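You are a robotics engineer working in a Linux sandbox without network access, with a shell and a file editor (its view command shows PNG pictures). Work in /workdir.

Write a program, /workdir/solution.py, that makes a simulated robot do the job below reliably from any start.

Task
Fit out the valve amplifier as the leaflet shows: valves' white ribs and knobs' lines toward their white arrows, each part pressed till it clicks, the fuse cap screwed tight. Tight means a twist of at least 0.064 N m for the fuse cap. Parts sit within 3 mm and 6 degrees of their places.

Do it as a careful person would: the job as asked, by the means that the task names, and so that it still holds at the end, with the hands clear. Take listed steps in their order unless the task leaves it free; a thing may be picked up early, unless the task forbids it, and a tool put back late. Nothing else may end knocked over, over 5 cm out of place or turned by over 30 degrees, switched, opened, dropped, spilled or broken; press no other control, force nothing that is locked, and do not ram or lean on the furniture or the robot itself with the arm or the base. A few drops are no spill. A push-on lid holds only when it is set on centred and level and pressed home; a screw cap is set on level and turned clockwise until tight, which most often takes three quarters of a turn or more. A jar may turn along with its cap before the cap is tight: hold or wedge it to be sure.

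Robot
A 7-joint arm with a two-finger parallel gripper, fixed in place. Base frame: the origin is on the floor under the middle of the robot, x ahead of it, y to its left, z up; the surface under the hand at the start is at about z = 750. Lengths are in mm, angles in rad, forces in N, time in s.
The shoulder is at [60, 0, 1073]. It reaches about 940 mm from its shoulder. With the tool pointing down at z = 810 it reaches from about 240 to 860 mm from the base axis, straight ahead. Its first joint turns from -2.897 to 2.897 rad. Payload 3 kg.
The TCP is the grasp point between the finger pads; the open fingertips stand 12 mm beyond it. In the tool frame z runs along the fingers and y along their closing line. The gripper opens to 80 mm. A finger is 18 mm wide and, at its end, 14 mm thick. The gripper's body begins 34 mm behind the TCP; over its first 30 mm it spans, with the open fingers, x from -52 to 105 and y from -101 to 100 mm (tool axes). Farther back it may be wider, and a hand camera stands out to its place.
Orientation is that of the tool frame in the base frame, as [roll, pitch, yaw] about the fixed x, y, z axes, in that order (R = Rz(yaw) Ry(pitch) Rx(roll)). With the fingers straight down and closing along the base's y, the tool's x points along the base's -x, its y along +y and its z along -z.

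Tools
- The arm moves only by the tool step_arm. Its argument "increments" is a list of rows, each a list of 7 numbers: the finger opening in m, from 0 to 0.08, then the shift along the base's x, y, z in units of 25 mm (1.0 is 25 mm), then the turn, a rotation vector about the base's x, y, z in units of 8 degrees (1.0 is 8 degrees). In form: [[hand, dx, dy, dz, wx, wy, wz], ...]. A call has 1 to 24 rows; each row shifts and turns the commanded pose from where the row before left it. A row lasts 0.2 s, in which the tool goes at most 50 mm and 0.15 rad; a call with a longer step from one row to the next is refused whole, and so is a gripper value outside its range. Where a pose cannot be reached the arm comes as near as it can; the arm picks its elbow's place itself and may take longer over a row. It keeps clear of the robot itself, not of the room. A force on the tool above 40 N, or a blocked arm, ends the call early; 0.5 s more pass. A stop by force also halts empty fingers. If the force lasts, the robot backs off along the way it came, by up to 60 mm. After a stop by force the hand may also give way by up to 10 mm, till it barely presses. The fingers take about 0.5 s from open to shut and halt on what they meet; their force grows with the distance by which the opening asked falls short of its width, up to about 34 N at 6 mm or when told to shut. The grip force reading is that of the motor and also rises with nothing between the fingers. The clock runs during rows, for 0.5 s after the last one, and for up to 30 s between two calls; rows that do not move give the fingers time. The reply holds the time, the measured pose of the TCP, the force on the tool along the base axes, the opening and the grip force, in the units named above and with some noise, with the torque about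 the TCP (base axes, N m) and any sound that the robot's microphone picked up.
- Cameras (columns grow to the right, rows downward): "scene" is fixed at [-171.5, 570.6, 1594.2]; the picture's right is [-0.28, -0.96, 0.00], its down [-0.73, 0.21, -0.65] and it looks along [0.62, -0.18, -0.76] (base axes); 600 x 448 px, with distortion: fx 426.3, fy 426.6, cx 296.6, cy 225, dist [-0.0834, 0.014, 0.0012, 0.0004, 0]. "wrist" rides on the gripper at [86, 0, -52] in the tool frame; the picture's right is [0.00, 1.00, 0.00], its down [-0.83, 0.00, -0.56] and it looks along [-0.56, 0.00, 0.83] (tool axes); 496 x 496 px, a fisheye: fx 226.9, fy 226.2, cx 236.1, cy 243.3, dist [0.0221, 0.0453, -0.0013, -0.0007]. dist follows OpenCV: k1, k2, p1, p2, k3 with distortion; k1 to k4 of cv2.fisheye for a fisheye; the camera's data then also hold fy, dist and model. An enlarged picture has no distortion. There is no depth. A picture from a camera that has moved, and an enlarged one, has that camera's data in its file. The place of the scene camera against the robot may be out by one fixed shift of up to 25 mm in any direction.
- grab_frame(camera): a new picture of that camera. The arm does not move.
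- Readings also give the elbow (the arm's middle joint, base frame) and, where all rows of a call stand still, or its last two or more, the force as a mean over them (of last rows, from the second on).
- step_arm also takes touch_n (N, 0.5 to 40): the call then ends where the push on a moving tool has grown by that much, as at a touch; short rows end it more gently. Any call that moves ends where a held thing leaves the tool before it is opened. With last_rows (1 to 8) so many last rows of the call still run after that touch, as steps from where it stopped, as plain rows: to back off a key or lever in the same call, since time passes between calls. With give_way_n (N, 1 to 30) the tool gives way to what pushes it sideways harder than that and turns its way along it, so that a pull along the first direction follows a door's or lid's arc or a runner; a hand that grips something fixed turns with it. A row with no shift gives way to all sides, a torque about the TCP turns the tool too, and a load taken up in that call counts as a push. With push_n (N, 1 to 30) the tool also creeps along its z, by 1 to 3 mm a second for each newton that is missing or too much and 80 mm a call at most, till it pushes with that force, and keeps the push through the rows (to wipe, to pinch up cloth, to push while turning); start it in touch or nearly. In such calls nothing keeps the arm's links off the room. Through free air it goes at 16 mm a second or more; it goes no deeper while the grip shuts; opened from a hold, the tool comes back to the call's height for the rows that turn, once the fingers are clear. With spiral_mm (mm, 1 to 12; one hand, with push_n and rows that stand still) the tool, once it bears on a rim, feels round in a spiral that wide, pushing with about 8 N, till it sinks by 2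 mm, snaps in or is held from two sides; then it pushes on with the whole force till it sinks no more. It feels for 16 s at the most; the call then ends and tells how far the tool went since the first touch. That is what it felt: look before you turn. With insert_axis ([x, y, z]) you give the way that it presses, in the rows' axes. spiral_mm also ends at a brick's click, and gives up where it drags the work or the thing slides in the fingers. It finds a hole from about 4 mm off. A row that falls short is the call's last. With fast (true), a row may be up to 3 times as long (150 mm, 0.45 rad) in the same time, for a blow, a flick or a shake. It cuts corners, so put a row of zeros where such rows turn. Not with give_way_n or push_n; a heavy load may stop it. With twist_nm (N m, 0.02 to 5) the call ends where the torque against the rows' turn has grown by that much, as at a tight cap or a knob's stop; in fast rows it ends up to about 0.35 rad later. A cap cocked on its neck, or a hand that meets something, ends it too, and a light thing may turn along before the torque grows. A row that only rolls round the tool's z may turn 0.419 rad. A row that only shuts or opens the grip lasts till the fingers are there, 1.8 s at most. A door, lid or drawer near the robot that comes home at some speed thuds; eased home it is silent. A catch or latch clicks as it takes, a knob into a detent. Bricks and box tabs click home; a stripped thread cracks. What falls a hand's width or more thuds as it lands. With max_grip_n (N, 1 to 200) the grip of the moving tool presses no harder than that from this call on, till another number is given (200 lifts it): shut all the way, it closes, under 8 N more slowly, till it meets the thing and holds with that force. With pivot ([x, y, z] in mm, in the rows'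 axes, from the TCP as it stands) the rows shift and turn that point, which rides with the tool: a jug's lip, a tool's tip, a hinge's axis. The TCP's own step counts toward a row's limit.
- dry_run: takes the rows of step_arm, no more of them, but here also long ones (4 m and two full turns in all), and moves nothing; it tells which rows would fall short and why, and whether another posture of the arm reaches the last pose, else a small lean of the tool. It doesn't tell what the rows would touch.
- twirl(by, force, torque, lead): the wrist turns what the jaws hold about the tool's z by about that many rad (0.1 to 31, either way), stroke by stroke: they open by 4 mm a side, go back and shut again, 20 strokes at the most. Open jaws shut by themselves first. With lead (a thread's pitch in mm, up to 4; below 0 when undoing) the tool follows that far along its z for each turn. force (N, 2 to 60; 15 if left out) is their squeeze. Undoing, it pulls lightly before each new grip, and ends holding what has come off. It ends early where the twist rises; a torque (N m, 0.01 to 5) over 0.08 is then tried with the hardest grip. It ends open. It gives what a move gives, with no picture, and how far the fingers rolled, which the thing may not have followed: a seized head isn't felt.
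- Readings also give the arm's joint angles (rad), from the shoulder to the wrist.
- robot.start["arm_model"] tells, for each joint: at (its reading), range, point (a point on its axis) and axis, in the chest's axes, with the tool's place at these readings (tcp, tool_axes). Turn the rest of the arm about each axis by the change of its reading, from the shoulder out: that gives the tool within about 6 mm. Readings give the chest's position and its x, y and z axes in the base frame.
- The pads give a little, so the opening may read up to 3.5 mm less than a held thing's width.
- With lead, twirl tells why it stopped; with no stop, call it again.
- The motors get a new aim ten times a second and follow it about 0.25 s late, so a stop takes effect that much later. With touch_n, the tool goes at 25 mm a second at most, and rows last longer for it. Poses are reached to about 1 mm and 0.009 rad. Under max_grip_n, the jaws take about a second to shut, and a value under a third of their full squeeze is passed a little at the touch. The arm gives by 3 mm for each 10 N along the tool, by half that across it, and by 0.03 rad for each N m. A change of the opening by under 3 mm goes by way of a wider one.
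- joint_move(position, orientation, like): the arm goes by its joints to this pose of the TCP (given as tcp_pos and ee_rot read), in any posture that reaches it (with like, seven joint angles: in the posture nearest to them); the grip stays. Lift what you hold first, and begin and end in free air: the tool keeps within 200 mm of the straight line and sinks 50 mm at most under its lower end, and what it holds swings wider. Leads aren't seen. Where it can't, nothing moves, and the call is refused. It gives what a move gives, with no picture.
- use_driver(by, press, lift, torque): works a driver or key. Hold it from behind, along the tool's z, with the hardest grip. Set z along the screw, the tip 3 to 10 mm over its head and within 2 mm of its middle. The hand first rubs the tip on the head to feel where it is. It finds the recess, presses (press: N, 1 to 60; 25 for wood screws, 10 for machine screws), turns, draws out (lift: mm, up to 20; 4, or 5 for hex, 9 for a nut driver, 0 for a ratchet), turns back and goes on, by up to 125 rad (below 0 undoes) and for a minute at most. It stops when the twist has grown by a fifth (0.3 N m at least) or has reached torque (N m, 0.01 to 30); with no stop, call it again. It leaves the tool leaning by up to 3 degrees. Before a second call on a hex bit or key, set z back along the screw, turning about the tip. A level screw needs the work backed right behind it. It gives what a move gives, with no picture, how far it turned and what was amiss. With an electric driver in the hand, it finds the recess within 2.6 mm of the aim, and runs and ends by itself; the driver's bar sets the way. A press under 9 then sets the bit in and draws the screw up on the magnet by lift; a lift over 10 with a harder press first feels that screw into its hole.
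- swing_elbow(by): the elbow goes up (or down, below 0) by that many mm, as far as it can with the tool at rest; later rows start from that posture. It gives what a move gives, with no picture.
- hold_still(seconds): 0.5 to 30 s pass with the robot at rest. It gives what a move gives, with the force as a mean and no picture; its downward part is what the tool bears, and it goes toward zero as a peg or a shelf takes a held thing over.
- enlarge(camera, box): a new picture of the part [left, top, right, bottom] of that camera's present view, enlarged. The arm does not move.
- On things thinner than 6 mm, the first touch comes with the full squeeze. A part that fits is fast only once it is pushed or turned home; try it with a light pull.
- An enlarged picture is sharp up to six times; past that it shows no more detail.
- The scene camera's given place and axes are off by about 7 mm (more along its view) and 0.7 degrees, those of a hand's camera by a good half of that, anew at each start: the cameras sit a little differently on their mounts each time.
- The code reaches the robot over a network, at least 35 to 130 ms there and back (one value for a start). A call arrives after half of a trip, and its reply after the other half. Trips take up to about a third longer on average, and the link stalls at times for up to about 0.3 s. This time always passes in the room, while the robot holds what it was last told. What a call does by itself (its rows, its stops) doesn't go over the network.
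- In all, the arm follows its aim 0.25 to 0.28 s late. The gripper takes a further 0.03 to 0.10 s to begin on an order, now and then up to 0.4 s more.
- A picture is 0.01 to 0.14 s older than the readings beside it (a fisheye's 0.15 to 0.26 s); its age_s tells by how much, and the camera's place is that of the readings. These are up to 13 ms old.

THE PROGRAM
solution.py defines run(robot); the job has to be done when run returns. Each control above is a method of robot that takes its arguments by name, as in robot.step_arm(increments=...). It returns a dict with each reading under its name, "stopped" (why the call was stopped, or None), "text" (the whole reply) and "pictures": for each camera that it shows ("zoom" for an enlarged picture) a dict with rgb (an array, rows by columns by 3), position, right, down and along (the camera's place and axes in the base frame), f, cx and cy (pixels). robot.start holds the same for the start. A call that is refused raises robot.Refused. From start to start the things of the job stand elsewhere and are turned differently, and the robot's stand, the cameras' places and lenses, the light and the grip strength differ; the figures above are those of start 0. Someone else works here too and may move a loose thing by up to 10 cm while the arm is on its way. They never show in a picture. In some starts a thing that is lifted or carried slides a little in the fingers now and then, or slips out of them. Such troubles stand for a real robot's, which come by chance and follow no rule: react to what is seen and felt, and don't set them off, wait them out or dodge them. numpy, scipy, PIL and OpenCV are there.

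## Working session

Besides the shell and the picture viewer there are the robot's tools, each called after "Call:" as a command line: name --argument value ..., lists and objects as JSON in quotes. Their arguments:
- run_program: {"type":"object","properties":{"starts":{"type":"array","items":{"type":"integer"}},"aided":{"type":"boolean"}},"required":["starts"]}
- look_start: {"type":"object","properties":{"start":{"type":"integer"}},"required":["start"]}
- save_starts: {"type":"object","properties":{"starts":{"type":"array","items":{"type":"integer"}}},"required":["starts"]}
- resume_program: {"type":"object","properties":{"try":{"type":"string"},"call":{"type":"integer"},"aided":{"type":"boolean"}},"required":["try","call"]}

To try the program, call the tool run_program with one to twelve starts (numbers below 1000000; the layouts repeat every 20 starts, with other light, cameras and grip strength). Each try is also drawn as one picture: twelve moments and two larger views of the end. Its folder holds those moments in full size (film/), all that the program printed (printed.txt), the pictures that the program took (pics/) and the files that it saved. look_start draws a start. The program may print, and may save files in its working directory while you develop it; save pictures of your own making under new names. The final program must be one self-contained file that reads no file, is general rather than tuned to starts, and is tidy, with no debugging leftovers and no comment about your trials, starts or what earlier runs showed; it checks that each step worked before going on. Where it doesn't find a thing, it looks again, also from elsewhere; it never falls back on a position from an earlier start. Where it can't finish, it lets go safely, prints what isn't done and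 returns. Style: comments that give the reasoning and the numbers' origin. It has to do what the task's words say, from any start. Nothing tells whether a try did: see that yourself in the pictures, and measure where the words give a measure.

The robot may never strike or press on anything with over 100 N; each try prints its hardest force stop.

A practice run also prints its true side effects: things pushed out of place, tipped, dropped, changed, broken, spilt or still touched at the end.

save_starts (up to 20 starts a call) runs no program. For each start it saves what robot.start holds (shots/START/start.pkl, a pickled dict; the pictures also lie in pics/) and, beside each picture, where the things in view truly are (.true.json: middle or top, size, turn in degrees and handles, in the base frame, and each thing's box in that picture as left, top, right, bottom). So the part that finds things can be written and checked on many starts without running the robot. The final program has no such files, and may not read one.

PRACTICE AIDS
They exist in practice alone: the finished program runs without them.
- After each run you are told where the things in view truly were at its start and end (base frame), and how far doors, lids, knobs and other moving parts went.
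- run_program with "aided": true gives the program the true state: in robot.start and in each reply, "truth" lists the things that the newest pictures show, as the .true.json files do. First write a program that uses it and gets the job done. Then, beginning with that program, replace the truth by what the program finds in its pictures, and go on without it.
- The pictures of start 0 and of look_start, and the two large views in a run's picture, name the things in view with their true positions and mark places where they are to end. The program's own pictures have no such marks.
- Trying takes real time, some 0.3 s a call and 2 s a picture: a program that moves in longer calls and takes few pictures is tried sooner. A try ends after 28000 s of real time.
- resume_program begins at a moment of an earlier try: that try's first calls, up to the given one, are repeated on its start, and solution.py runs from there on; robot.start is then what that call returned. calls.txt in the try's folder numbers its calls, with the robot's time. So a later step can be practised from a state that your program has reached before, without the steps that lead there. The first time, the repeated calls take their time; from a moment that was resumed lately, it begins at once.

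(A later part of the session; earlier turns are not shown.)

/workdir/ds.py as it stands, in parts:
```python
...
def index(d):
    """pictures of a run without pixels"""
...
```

View /workdir/runs/041_start508/film.png

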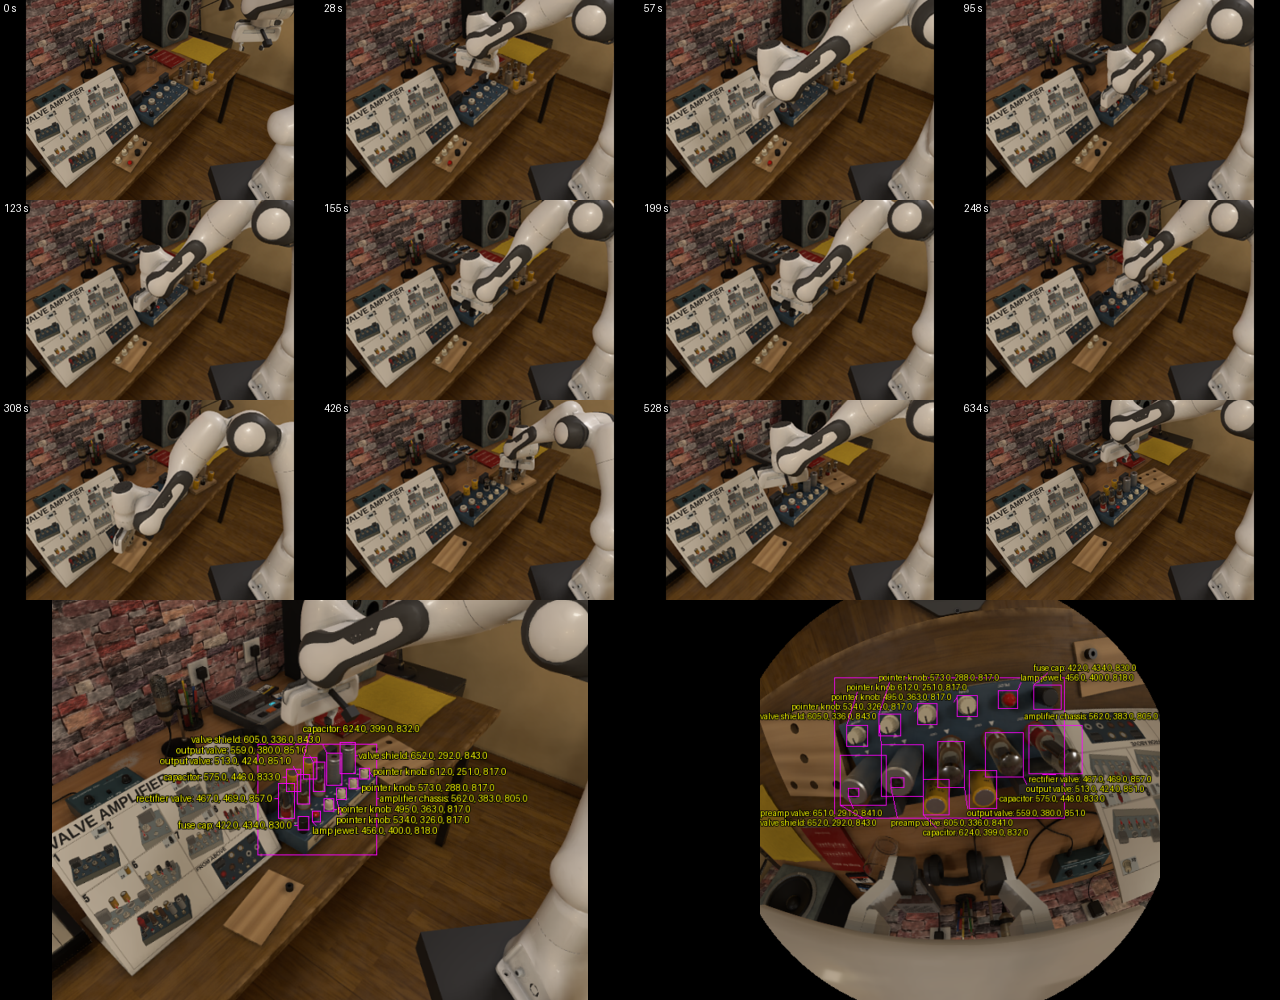

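Call:
run_program --starts '[512,513,514,515,516,517,518,519]'

```text
start 512: the program ran to its end; ended at 656 s after 463 calls; force stops 0; side effects: none; picture: runs/042_start512/film.png
truly, at the start (base frame, mm): amplifier chassis middle [551.0, 363.0, 805.0], turned -40.0 degrees; fuse middle [334.0, 440.0, 772.0], turned -45.0 degrees; rectifier valve middle [780.0, 178.0, 807.0], turned -15.0 degrees; output valve middle [730.0, 219.0, 801.0], turned -60.0 degrees; output valve middle [829.0, 136.0, 801.0], turned -5.0 degrees; preamp valve middle [738.0, 128.0, 790.0], turned -70.0 degrees; preamp valve middle [698.0, 79.0, 790.0], turned -25.0 degrees; valve shield middle [690.0, 170.0, 809.0], turned -40.0 degrees; capacitor middle [649.0, 120.0, 798.0], turned -40.0 degrees; valve shield middle [788.0, 88.0, 809.0], turned -40.0 degrees; capacitor middle [747.0, 39.0, 798.0], turned -40.0 degrees; pointer knob middle [280.0, 564.0, 766.0], turned -15.0 degrees; pointer knob middle [311.0, 533.0, 766.0], turned -70.0 degrees; pointer knob middle [342.0, 502.0, 766.0], turned -35.0 degrees; pointer knob middle [374.0, 471.0, 766.0], turned -90.0 degrees; lamp jewel middle [252.0, 521.0, 766.0], turned -45.0 degrees
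truly, at the end (base frame, mm): amplifier chassis middle [551.0, 363.0, 805.0], turned -40.0 degrees; rectifier valve middle [450.0, 442.0, 857.0], turned -36.0 degrees; output valve middle [548.0, 359.0, 851.0], turned -38.0 degrees; output valve middle [499.0, 400.0, 851.0], turned -39.0 degrees; preamp valve middle [646.0, 277.0, 841.0], turned -41.0 degrees; preamp valve middle [597.0, 318.0, 841.0], turned -40.0 degrees; valve shield middle [597.0, 319.0, 843.0], turned -40.0 degrees; capacitor middle [612.0, 383.0, 833.0], turned -40.0 degrees; valve shield middle [646.0, 278.0, 843.0], turned -10.0 degrees; capacitor middle [559.0, 426.0, 832.0], turned -79.0 degrees; pointer knob middle [486.0, 338.0, 817.0], turned -39.0 degrees; pointer knob middle [527.0, 303.0, 817.0], turned -40.0 degrees; pointer knob middle [610.0, 234.0, 817.0], turned -43.0 degrees; pointer knob middle [568.0, 269.0, 817.0], turned -39.0 degrees; lamp jewel middle [444.0, 373.0, 818.0], turned -41.0 degrees; fuse cap middle [407.0, 403.0, 830.0], turned -31.0 degrees
pointer knob, attempt 1: the pointer knob points 15 degrees off its arrow
valve shield, attempt 1: the valve shield has left the fingers
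All parts are fitted, and the fuse cap is tight.

start 513: the program ran to its end; ended at 612 s after 432 calls; force stops 0; side effects: none; picture: runs/042_start513/film.png
truly, at the start (base frame, mm): amplifier chassis middle [559.0, 380.0, 805.0], turned -46.0 degrees; fuse middle [305.0, 428.0, 772.0], turned -49.0 degrees; rectifier valve middle [802.0, 210.0, 807.0], turned -10.0 degrees; output valve middle [749.0, 246.0, 801.0], turned -55.0 degrees; output valve middle [854.0, 173.0, 801.0], turned 0.0 degrees; preamp valve middle [765.0, 157.0, 790.0], turned -65.0 degrees; preamp valve middle [728.0, 104.0, 790.0], turned -20.0 degrees; valve shield middle [713.0, 194.0, 809.0], turned -35.0 degrees; capacitor middle [676.0, 142.0, 798.0], turned -35.0 degrees; valve shield middle [818.0, 121.0, 809.0], turned -35.0 degrees; capacitor middle [781.0, 69.0, 798.0], turned -35.0 degrees; pointer knob middle [261.0, 557.0, 766.0], turned -19.0 degrees; pointer knob middle [290.0, 523.0, 766.0], turned -74.0 degrees; pointer knob middle [318.0, 490.0, 766.0], turned -39.0 degrees; pointer knob middle [347.0, 456.0, 766.0], turned -94.0 degrees; lamp jewel middle [230.0, 516.0, 766.0], turned -49.0 degrees
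truly, at the end (base frame, mm): amplifier chassis middle [559.0, 379.0, 805.0], turned -46.0 degrees; rectifier valve middle [467.0, 468.0, 857.0], turned -49.0 degrees; output valve middle [511.0, 422.0, 851.0], turned -47.0 degrees; output valve middle [556.0, 376.0, 851.0], turned -47.0 degrees; preamp valve middle [645.0, 284.0, 841.0], turned -45.0 degrees; preamp valve middle [601.0, 330.0, 841.0], turned -45.0 degrees; valve shield middle [646.0, 285.0, 843.0], turned -22.0 degrees; capacitor middle [622.0, 393.0, 833.0], turned -39.0 degrees; valve shield middle [601.0, 331.0, 843.0], turned -35.0 degrees; capacitor middle [574.0, 442.0, 833.0], turned -74.0 degrees; pointer knob middle [529.0, 323.0, 817.0], turned -46.0 degrees; pointer knob middle [567.0, 284.0, 817.0], turned -46.0 degrees; pointer knob middle [605.0, 245.0, 817.0], turned -46.0 degrees; pointer knob middle [492.0, 361.0, 817.0], turned -45.0 degrees; lamp jewel middle [454.0, 400.0, 818.0], turned -68.0 degrees; fuse cap middle [421.0, 434.0, 830.0], turned -32.0 degrees
capacitor, attempt 1: the capacitor has left the fingers
All parts are fitted, and the fuse cap is tight.

start 514: the program ran to its end; ended at 589 s after 414 calls; force stops 0; side effects: none; picture: runs/042_start514/film.png
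truly, at the start (base frame, mm): amplifier chassis middle [569.0, 353.0, 805.0], turned -46.0 degrees; fuse middle [315.0, 438.0, 772.0], turned -39.0 degrees; rectifier valve middle [813.0, 195.0, 807.0], turned -14.0 degrees; output valve middle [762.0, 235.0, 801.0], turned -59.0 degrees; output valve middle [863.0, 155.0, 801.0], turned -4.0 degrees; preamp valve middle [772.0, 145.0, 790.0], turned -69.0 degrees; preamp valve middle [732.0, 95.0, 790.0], turned -24.0 degrees; valve shield middle [723.0, 185.0, 809.0], turned -39.0 degrees; capacitor middle [683.0, 135.0, 798.0], turned -39.0 degrees; valve shield middle [823.0, 105.0, 809.0], turned -39.0 degrees; capacitor middle [783.0, 55.0, 798.0], turned -39.0 degrees; pointer knob middle [248.0, 556.0, 766.0], turned -9.0 degrees; pointer knob middle [283.0, 529.0, 766.0], turned -64.0 degrees; pointer knob middle [317.0, 501.0, 766.0], turned -29.0 degrees; pointer knob middle [351.0, 474.0, 766.0], turned -84.0 degrees; lamp jewel middle [225.0, 510.0, 766.0], turned -39.0 degrees
truly, at the end (base frame, mm): amplifier chassis middle [569.0, 353.0, 805.0], turned -46.0 degrees; rectifier valve middle [476.0, 441.0, 857.0], turned -47.0 degrees; output valve middle [521.0, 395.0, 851.0], turned -47.0 degrees; output valve middle [566.0, 349.0, 851.0], turned -46.0 degrees; preamp valve middle [655.0, 258.0, 841.0], turned -44.0 degrees; preamp valve middle [610.0, 304.0, 841.0], turned -45.0 degrees; valve shield middle [656.0, 258.0, 843.0], turned -93.0 degrees; capacitor middle [631.0, 366.0, 832.0], turned -58.0 degrees; valve shield middle [611.0, 304.0, 843.0], turned -39.0 degrees; capacitor middle [584.0, 414.0, 833.0], turned -78.0 degrees; pointer knob middle [539.0, 296.0, 817.0], turned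 -46.0 degrees; pointer knob middle [577.0, 257.0, 817.0], turned -46.0 degrees; pointer knob middle [615.0, 218.0, 817.0], turned -45.0 degrees; pointer knob middle [502.0, 334.0, 817.0], turned -46.0 degrees; lamp jewel middle [464.0, 373.0, 818.0], turned -59.0 degrees; fuse cap middle [430.0, 407.0, 830.0], turned -20.0 degrees
All parts are fitted, and the fuse cap is tight.

start 515: the program ran to its end; ended at 577 s after 420 calls; force stops 0; side effects: none; picture: runs/042_start515/film.png
truly, at the start (base frame, mm): amplifier chassis middle [567.0, 359.0, 805.0], turned -39.0 degrees; fuse middle [324.0, 422.0, 772.0], turned -48.0 degrees; rectifier valve middle [844.0, 154.0, 807.0], turned -34.0 degrees; output valve middle [811.0, 209.0, 801.0], turned -79.0 degrees; output valve middle [877.0, 98.0, 801.0], turned -24.0 degrees; preamp valve middle [789.0, 121.0, 790.0], turned -89.0 degrees; preamp valve middle [734.0, 87.0, 790.0], turned -44.0 degrees; valve shield middle [756.0, 176.0, 809.0], turned -59.0 degrees; capacitor middle [702.0, 143.0, 798.0], turned -59.0 degrees; valve shield middle [822.0, 66.0, 809.0], turned -59.0 degrees; capacitor middle [768.0, 33.0, 798.0], turned -59.0 degrees; pointer knob middle [278.0, 549.0, 766.0], turned -18.0 degrees; pointer knob middle [307.0, 516.0, 766.0], turned -73.0 degrees; pointer knob middle [336.0, 483.0, 766.0], turned -38.0 degrees; pointer knob middle [365.0, 450.0, 766.0], turned -93.0 degrees; lamp jewel middle [247.0, 508.0, 766.0], turned -48.0 degrees
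truly, at the end (base frame, mm): amplifier chassis middle [566.0, 359.0, 805.0], turned -39.0 degrees; rectifier valve middle [464.0, 437.0, 857.0], turned -39.0 degrees; output valve middle [514.0, 396.0, 851.0], turned -38.0 degrees; output valve middle [563.0, 355.0, 851.0], turned -38.0 degrees; preamp valve middle [663.0, 275.0, 841.0], turned -38.0 degrees; preamp valve middle [613.0, 315.0, 841.0], turned -37.0 degrees; valve shield middle [613.0, 316.0, 843.0], turned -59.0 degrees; capacitor middle [574.0, 422.0, 833.0], turned -99.0 degrees; valve shield middle [663.0, 275.0, 843.0], turned -89.0 degrees; capacitor middle [627.0, 380.0, 832.0], turned -59.0 degrees; pointer knob middle [501.0, 333.0, 817.0], turned -39.0 degrees; pointer knob middle [585.0, 265.0, 817.0], turned -40.0 degrees; pointer knob middle [627.0, 231.0, 817.0], turned -39.0 degrees; pointer knob middle [543.0, 299.0, 817.0], turned -39.0 degrees; lamp jewel middle [460.0, 367.0, 818.0], turned -27.0 degrees; fuse cap middle [422.0, 397.0, 830.0], turned -36.0 degrees
All parts are fitted, and the fuse cap is tight.

start 516: the program ran to its end; ended at 620 s after 436 calls; force stops 0; side effects: none; picture: runs/042_start516/film.png
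truly, at the start (base frame, mm): amplifier chassis middle [568.0, 382.0, 805.0], turned -41.0 degrees; fuse middle [335.0, 446.0, 772.0], turned -40.0 degrees; rectifier valve middle [777.0, 183.0, 807.0], turned -12.0 degrees; output valve middle [725.0, 221.0, 801.0], turned -57.0 degrees; output valve middle [828.0, 144.0, 801.0], turned -2.0 degrees; preamp valve middle [738.0, 131.0, 790.0], turned -67.0 degrees; preamp valve middle [700.0, 80.0, 790.0], turned -22.0 degrees; valve shield middle [687.0, 170.0, 809.0], turned -37.0 degrees; capacitor middle [649.0, 118.0, 798.0], turned -37.0 degrees; valve shield middle [790.0, 94.0, 809.0], turned -37.0 degrees; capacitor middle [752.0, 42.0, 798.0], turned -37.0 degrees; pointer knob middle [270.0, 565.0, 766.0], turned -10.0 degrees; pointer knob middle [304.0, 537.0, 766.0], turned -65.0 degrees; pointer knob middle [338.0, 509.0, 766.0], turned -30.0 degrees; pointer knob middle [371.0, 480.0, 766.0], turned -85.0 degrees; lamp jewel middle [247.0, 520.0, 766.0], turned -40.0 degrees
truly, at the end (base frame, mm): amplifier chassis middle [567.0, 382.0, 805.0], turned -41.0 degrees; rectifier valve middle [468.0, 463.0, 857.0], turned -41.0 degrees; output valve middle [564.0, 379.0, 851.0], turned -42.0 degrees; output valve middle [516.0, 421.0, 851.0], turned -40.0 degrees; preamp valve middle [661.0, 295.0, 841.0], turned -43.0 degrees; preamp valve middle [613.0, 337.0, 841.0], turned -41.0 degrees; valve shield middle [661.0, 295.0, 843.0], turned -12.0 degrees; capacitor middle [577.0, 445.0, 833.0], turned -47.0 degrees; valve shield middle [613.0, 337.0, 843.0], turned -37.0 degrees; capacitor middle [628.0, 401.0, 833.0], turned -7.0 degrees; pointer knob middle [502.0, 358.0, 817.0], turned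 -42.0 degrees; pointer knob middle [542.0, 323.0, 817.0], turned -41.0 degrees; pointer knob middle [624.0, 252.0, 817.0], turned -40.0 degrees; pointer knob middle [583.0, 288.0, 817.0], turned -41.0 degrees; lamp jewel middle [461.0, 394.0, 818.0], turned -20.0 degrees; fuse cap middle [425.0, 425.0, 830.0], turned -24.0 degrees
valve shield, attempt 1: the valve shield has left the fingers
All parts are fitted, and the fuse cap is tight.

start 517: the program ran to its end; ended at 750 s after 472 calls; force stops 0; side effects: amp knob0 on the floor; picture: runs/042_start517/film.png
truly, at the start (base frame, mm): amplifier chassis middle [605.0, 396.0, 805.0], turned -48.0 degrees; fuse middle [311.0, 433.0, 772.0], turned -49.0 degrees; rectifier valve middle [817.0, 173.0, 807.0], turned -17.0 degrees; output valve middle [768.0, 215.0, 801.0], turned -62.0 degrees; output valve middle [865.0, 129.0, 801.0], turned -7.0 degrees; preamp valve middle [774.0, 124.0, 790.0], turned -72.0 degrees; preamp valve middle [732.0, 76.0, 790.0], turned -27.0 degrees; valve shield middle [727.0, 167.0, 809.0], turned -42.0 degrees; capacitor middle [684.0, 119.0, 798.0], turned -42.0 degrees; valve shield middle [822.0, 82.0, 809.0], turned -42.0 degrees; capacitor middle [780.0, 34.0, 798.0], turned -42.0 degrees; pointer knob middle [265.0, 560.0, 766.0], turned -19.0 degrees; pointer knob middle [295.0, 527.0, 766.0], turned -74.0 degrees; pointer knob middle [324.0, 494.0, 766.0], turned -39.0 degrees; pointer knob middle [353.0, 461.0, 766.0], turned -94.0 degrees; lamp jewel middle [235.0, 519.0, 766.0], turned -49.0 degrees
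truly, at the end (base frame, mm): amplifier chassis middle [605.0, 395.0, 805.0], turned -48.0 degrees; rectifier valve middle [817.0, 173.0, 807.0], turned -17.0 degrees; output valve middle [768.0, 215.0, 801.0], turned -62.0 degrees; output valve middle [865.0, 129.0, 801.0], turned -7.0 degrees; preamp valve middle [774.0, 124.0, 790.0], turned -72.0 degrees; preamp valve middle [732.0, 76.0, 790.0], turned -27.0 degrees; valve shield middle [727.0, 167.0, 809.0], turned -42.0 degrees; capacitor middle [684.0, 119.0, 798.0], turned -42.0 degrees; valve shield middle [822.0, 82.0, 809.0], turned -42.0 degrees; capacitor middle [780.0, 34.0, 798.0], turned -42.0 degrees; pointer knob middle [346.0, -124.0, 11.0], turned 38.0 degrees; pointer knob middle [609.0, 300.0, 817.0], turned -48.0 degrees; pointer knob middle [573.0, 340.0, 817.0], turned -47.0 degrees; pointer knob middle [537.0, 380.0, 817.0], turned -48.0 degrees; lamp jewel middle [501.0, 420.0, 818.0], turned -68.0 degrees; fuse cap middle [469.0, 456.0, 830.0], turned -29.0 degrees
pointer knob, attempt 1: the pointer knob has left the fingers
pointer knob, attempt 1: no pointer knob is to be seen
pointer knob, attempt 2: no pointer knob is to be seen
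pointer knob, attempt 3: no pointer knob is to be seen
pointer knob, attempt 4: no pointer knob is to be seen
pointer knob, attempt 5: no pointer knob is to be seen
pointer knob, attempt 6: no pointer knob is to be seen
Stopped: the pointer knob could not be fitted
Not fitted: pointer knob, capacitor, capacitor, preamp valve, preamp valve, valve shield, valve shield, rectifier valve, output valve, output valve

start 518: the program ran to its end; ended at 603 s after 425 calls; force stops 0; side effects: none; picture: runs/042_start518/film.png
truly, at the start (base frame, mm): amplifier chassis middle [598.0, 396.0, 805.0], turned -49.0 degrees; fuse middle [313.0, 433.0, 772.0], turned -46.0 degrees; rectifier valve middle [795.0, 145.0, 807.0], turned -31.0 degrees; output valve middle [758.0, 198.0, 801.0], turned -76.0 degrees; output valve middle [830.0, 92.0, 801.0], turned -21.0 degrees; preamp valve middle [741.0, 110.0, 790.0], turned -86.0 degrees; preamp valve middle [688.0, 73.0, 790.0], turned -41.0 degrees; valve shield middle [706.0, 163.0, 809.0], turned -56.0 degrees; capacitor middle [653.0, 127.0, 798.0], turned -56.0 degrees; valve shield middle [777.0, 56.0, 809.0], turned -56.0 degrees; capacitor middle [724.0, 21.0, 798.0], turned -56.0 degrees; pointer knob middle [261.0, 558.0, 766.0], turned -16.0 degrees; pointer knob middle [291.0, 527.0, 766.0], turned -71.0 degrees; pointer knob middle [322.0, 495.0, 766.0], turned -36.0 degrees; pointer knob middle [353.0, 464.0, 766.0], turned -91.0 degrees; lamp jewel middle [232.0, 516.0, 766.0], turned -46.0 degrees
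truly, at the end (base frame, mm): amplifier chassis middle [598.0, 396.0, 805.0], turned -49.0 degrees; rectifier valve middle [510.0, 490.0, 857.0], turned -49.0 degrees; output valve middle [594.0, 393.0, 851.0], turned -49.0 degrees; output valve middle [552.0, 441.0, 851.0], turned -48.0 degrees; preamp valve middle [679.0, 297.0, 841.0], turned -48.0 degrees; preamp valve middle [636.0, 345.0, 841.0], turned -50.0 degrees; valve shield middle [679.0, 298.0, 843.0], turned -25.0 degrees; capacitor middle [661.0, 406.0, 833.0], turned -85.0 degrees; valve shield middle [637.0, 346.0, 843.0], turned -55.0 degrees; capacitor middle [617.0, 458.0, 833.0], turned -125.0 degrees; pointer knob middle [565.0, 341.0, 817.0], turned -49.0 degrees; pointer knob middle [601.0, 300.0, 817.0], turned -50.0 degrees; pointer knob middle [636.0, 260.0, 817.0], turned -49.0 degrees; pointer knob middle [529.0, 382.0, 817.0], turned -49.0 degrees; lamp jewel middle [494.0, 422.0, 818.0], turned -17.0 degrees; fuse cap middle [462.0, 458.0, 830.0], turned -33.0 degrees
All parts are fitted, and the fuse cap is tight.

start 519: the program ran to its end; ended at 617 s after 424 calls; force stops 0; side effects: none; picture: runs/042_start519/film.png
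truly, at the start (base frame, mm): amplifier chassis middle [558.0, 365.0, 805.0], turned -46.0 degrees; fuse middle [313.0, 460.0, 772.0], turned -39.0 degrees; rectifier valve middle [813.0, 197.0, 807.0], turned -11.0 degrees; output valve middle [760.0, 234.0, 801.0], turned -56.0 degrees; output valve middle [865.0, 159.0, 801.0], turned -1.0 degrees; preamp valve middle [775.0, 145.0, 790.0], turned -66.0 degrees; preamp valve middle [738.0, 93.0, 790.0], turned -21.0 degrees; valve shield middle [723.0, 183.0, 809.0], turned -36.0 degrees; capacitor middle [686.0, 131.0, 798.0], turned -36.0 degrees; valve shield middle [827.0, 108.0, 809.0], turned -36.0 degrees; capacitor middle [790.0, 56.0, 798.0], turned -36.0 degrees; pointer knob middle [247.0, 579.0, 766.0], turned -9.0 degrees; pointer knob middle [281.0, 551.0, 766.0], turned -64.0 degrees; pointer knob middle [315.0, 523.0, 766.0], turned -29.0 degrees; pointer knob middle [349.0, 495.0, 766.0], turned -84.0 degrees; lamp jewel middle [224.0, 533.0, 766.0], turned -39.0 degrees
truly, at the end (base frame, mm): amplifier chassis middle [558.0, 365.0, 805.0], turned -46.0 degrees; rectifier valve middle [467.0, 454.0, 857.0], turned -48.0 degrees; output valve middle [511.0, 408.0, 851.0], turned -47.0 degrees; output valve middle [555.0, 361.0, 851.0], turned -45.0 degrees; preamp valve middle [644.0, 269.0, 841.0], turned -45.0 degrees; preamp valve middle [599.0, 315.0, 841.0], turned -46.0 degrees; valve shield middle [644.0, 270.0, 843.0], turned 15.0 degrees; capacitor middle [574.0, 427.0, 833.0], turned -75.0 degrees; valve shield middle [600.0, 316.0, 843.0], turned -37.0 degrees; capacitor middle [621.0, 378.0, 833.0], turned -35.0 degrees; pointer knob middle [528.0, 308.0, 817.0], turned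 -46.0 degrees; pointer knob middle [491.0, 347.0, 817.0], turned -47.0 degrees; pointer knob middle [603.0, 230.0, 817.0], turned -46.0 degrees; pointer knob middle [566.0, 269.0, 817.0], turned -46.0 degrees; lamp jewel middle [453.0, 386.0, 818.0], turned -41.0 degrees; fuse cap middle [420.0, 421.0, 830.0], turned -26.0 degrees
All parts are fitted, and the fuse cap is tight.
```

```bash
cd /workdir && python3 - <<'E'
import re
s=open('ver.py').read()
new='''D={
512:[(551,363,-40),[(450,442,-36),(548,359,-38),(499,400,-39),(646,277,-41),(597,318,-40)],[(486,338,-39),(527,303,-40),(610,234,-43),(568,269,-39)],[(597,319),(612,383),(646,278),(559,426),(444,373),(407,403)]],
513:[(559,379,-46),[(467,468,-49),(511,422,-47),(556,376,-47),(645,284,-45),(601,330,-45)],[(529,323,-46),(567,284,-46),(605,245,-46),(492,361,-45)],[(646,285),(622,393),(601,331),(574,442),(454,400),(421,434)]],
514:[(569,353,-46),[(476,441,-47),(521,395,-47),(566,349,-46),(655,258,-44),(610,304,-45)],[(539,296,-46),(577,257,-46),(615,218,-45),(502,334,-46)],[(656,258),(631,366),(611,304),(584,414),(464,373),(430,407)]],
515:[(566,359,-39),[(464,437,-39),(514,396,-38),(563,355,-38),(663,275,-38),(613,315,-37)],[(501,333,-39),(585,265,-40),(627,231,-39),(543,299,-39)],[(613,316),(574,422),(663,275),(627,380),(460,367),(422,397)]],
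516:[(567,382,-41),[(468,463,-41),(564,379,-42),(516,421,-40),(661,295,-43),(613,337,-41)],[(502,358,-42),(542,323,-41),(624,252,-40),(583,288,-41)],[(661,295),(577,445),(613,337),(628,401),(461,394),(425,425)]],
518:[(598,396,-49),[(510,490,-49),(594,393,-49),(552,441,-48),(679,297,-48),(636,345,-50)],[(565,341,-49),(601,300,-50),(636,260,-49),(529,382,-49)],[(679,298),(661,406),(637,346),(617,458),(494,422),(462,458)]],
519:[(558,365,-46),[(467,454,-48),(511,408,-47),(555,361,-45),(644,269,-45),(599,315,-46)],[(528,308,-46),(491,347,-47),(603,230,-46),(566,269,-46)],[(644,270),(574,427),(600,316),(621,378),(453,386),(420,421)]]}
'''
exec(s[:s.index('D={')]+new+s[s.index('seats='):])
E
head -5 runs/042_start517/calls.txt | cut -c1-300; grep -n -i "left\|thud" runs/042_start517/calls.txt | cut -c1-300
```

```text
512 worst place 1.1 mm worst turn 4 seats filled 13
513 worst place 1.3 mm worst turn 3 seats filled 13
514 worst place 1.8 mm worst turn 2 seats filled 13
515 worst place 1.0 mm worst turn 2 seats filled 13
516 worst place 0.7 mm worst turn 2 seats filled 13
518 worst place 1.2 mm worst turn 1 seats filled 13
519 worst place 1.3 mm worst turn 2 seats filled 13
1 3.4 s step_arm
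2 3.4 s grab_frame
3 8.4 s step_arm
4 9.2 s step_arm
5 9.2 s enlarge
```

View /workdir/runs/042_start517/film.png

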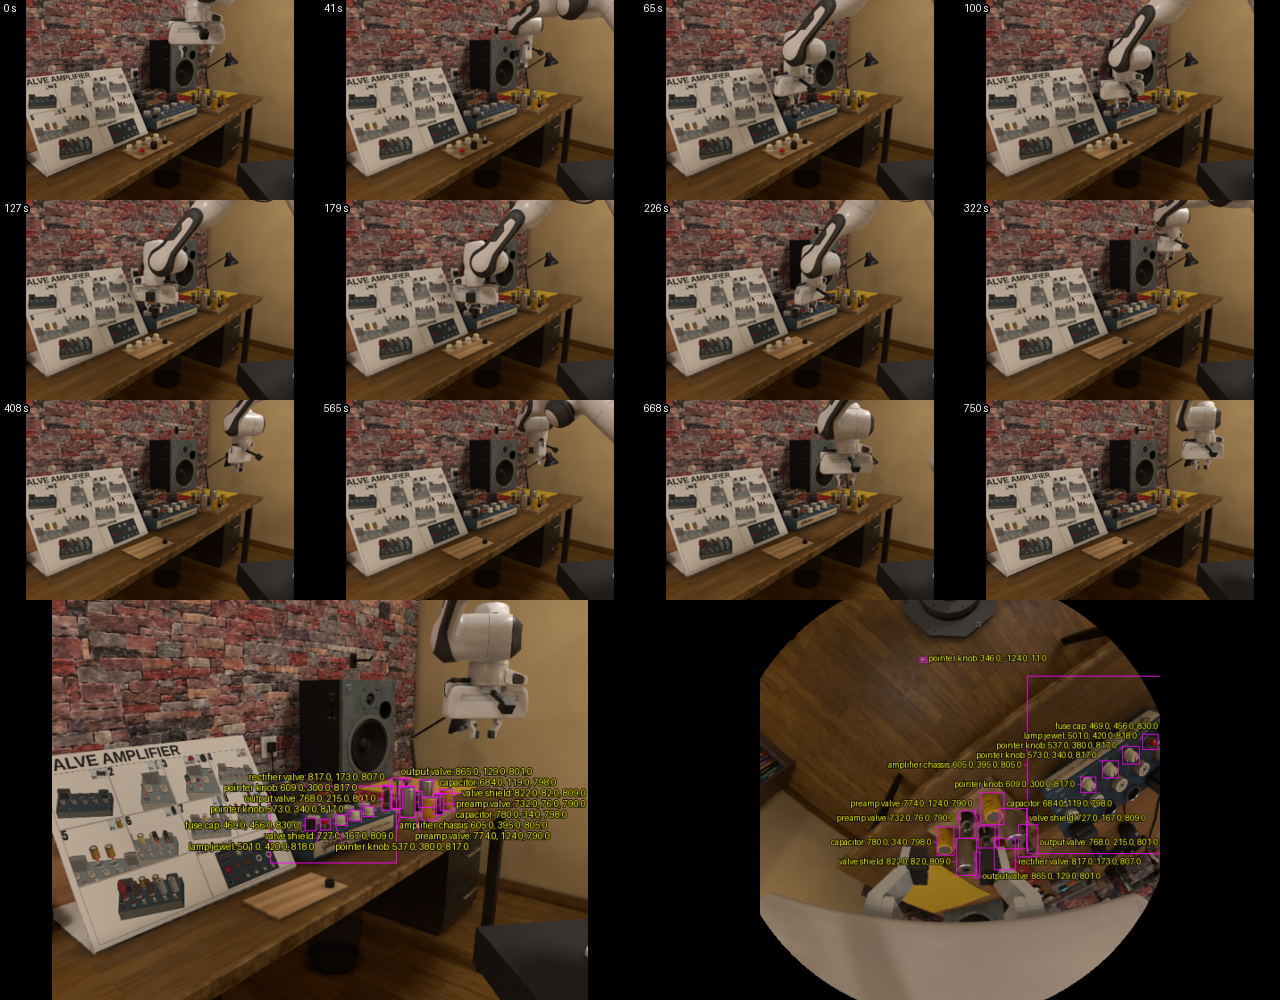

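```bash
cd /workdir && md5sum solution.py final_v3.py runs/041_start500/solution.py runs/042_start519/solution.py && grep -c "DEV ONLY\|pickle\|truth" solution.py; tail -12 solution.py
```

```text
4edd639b0c31f9da1ebbf17594903ab5  solution.py
4edd639b0c31f9da1ebbf17594903ab5  final_v3.py
4edd639b0c31f9da1ebbf17594903ab5  runs/041_start500/solution.py
4edd639b0c31f9da1ebbf17594903ab5  runs/042_start519/solution.py
0
        self.go(np.r_[aim[:2], max(aim[2], TABLE_Z + 260), aim[3:]], rest=1)


def run(robot):
    job = Job(robot)
    for work in (job.work, job.withdraw):
        try:
            work()
        except Exception as trouble:    # whatever it was, the hand must still let go and get clear
            print(f"Stopped: {trouble}")
    left = [kind.name for kind in job.wanted]
    print("Not fitted: " + ", ".join(left) if left else "All parts are fitted, and the fuse cap is tight.")
```

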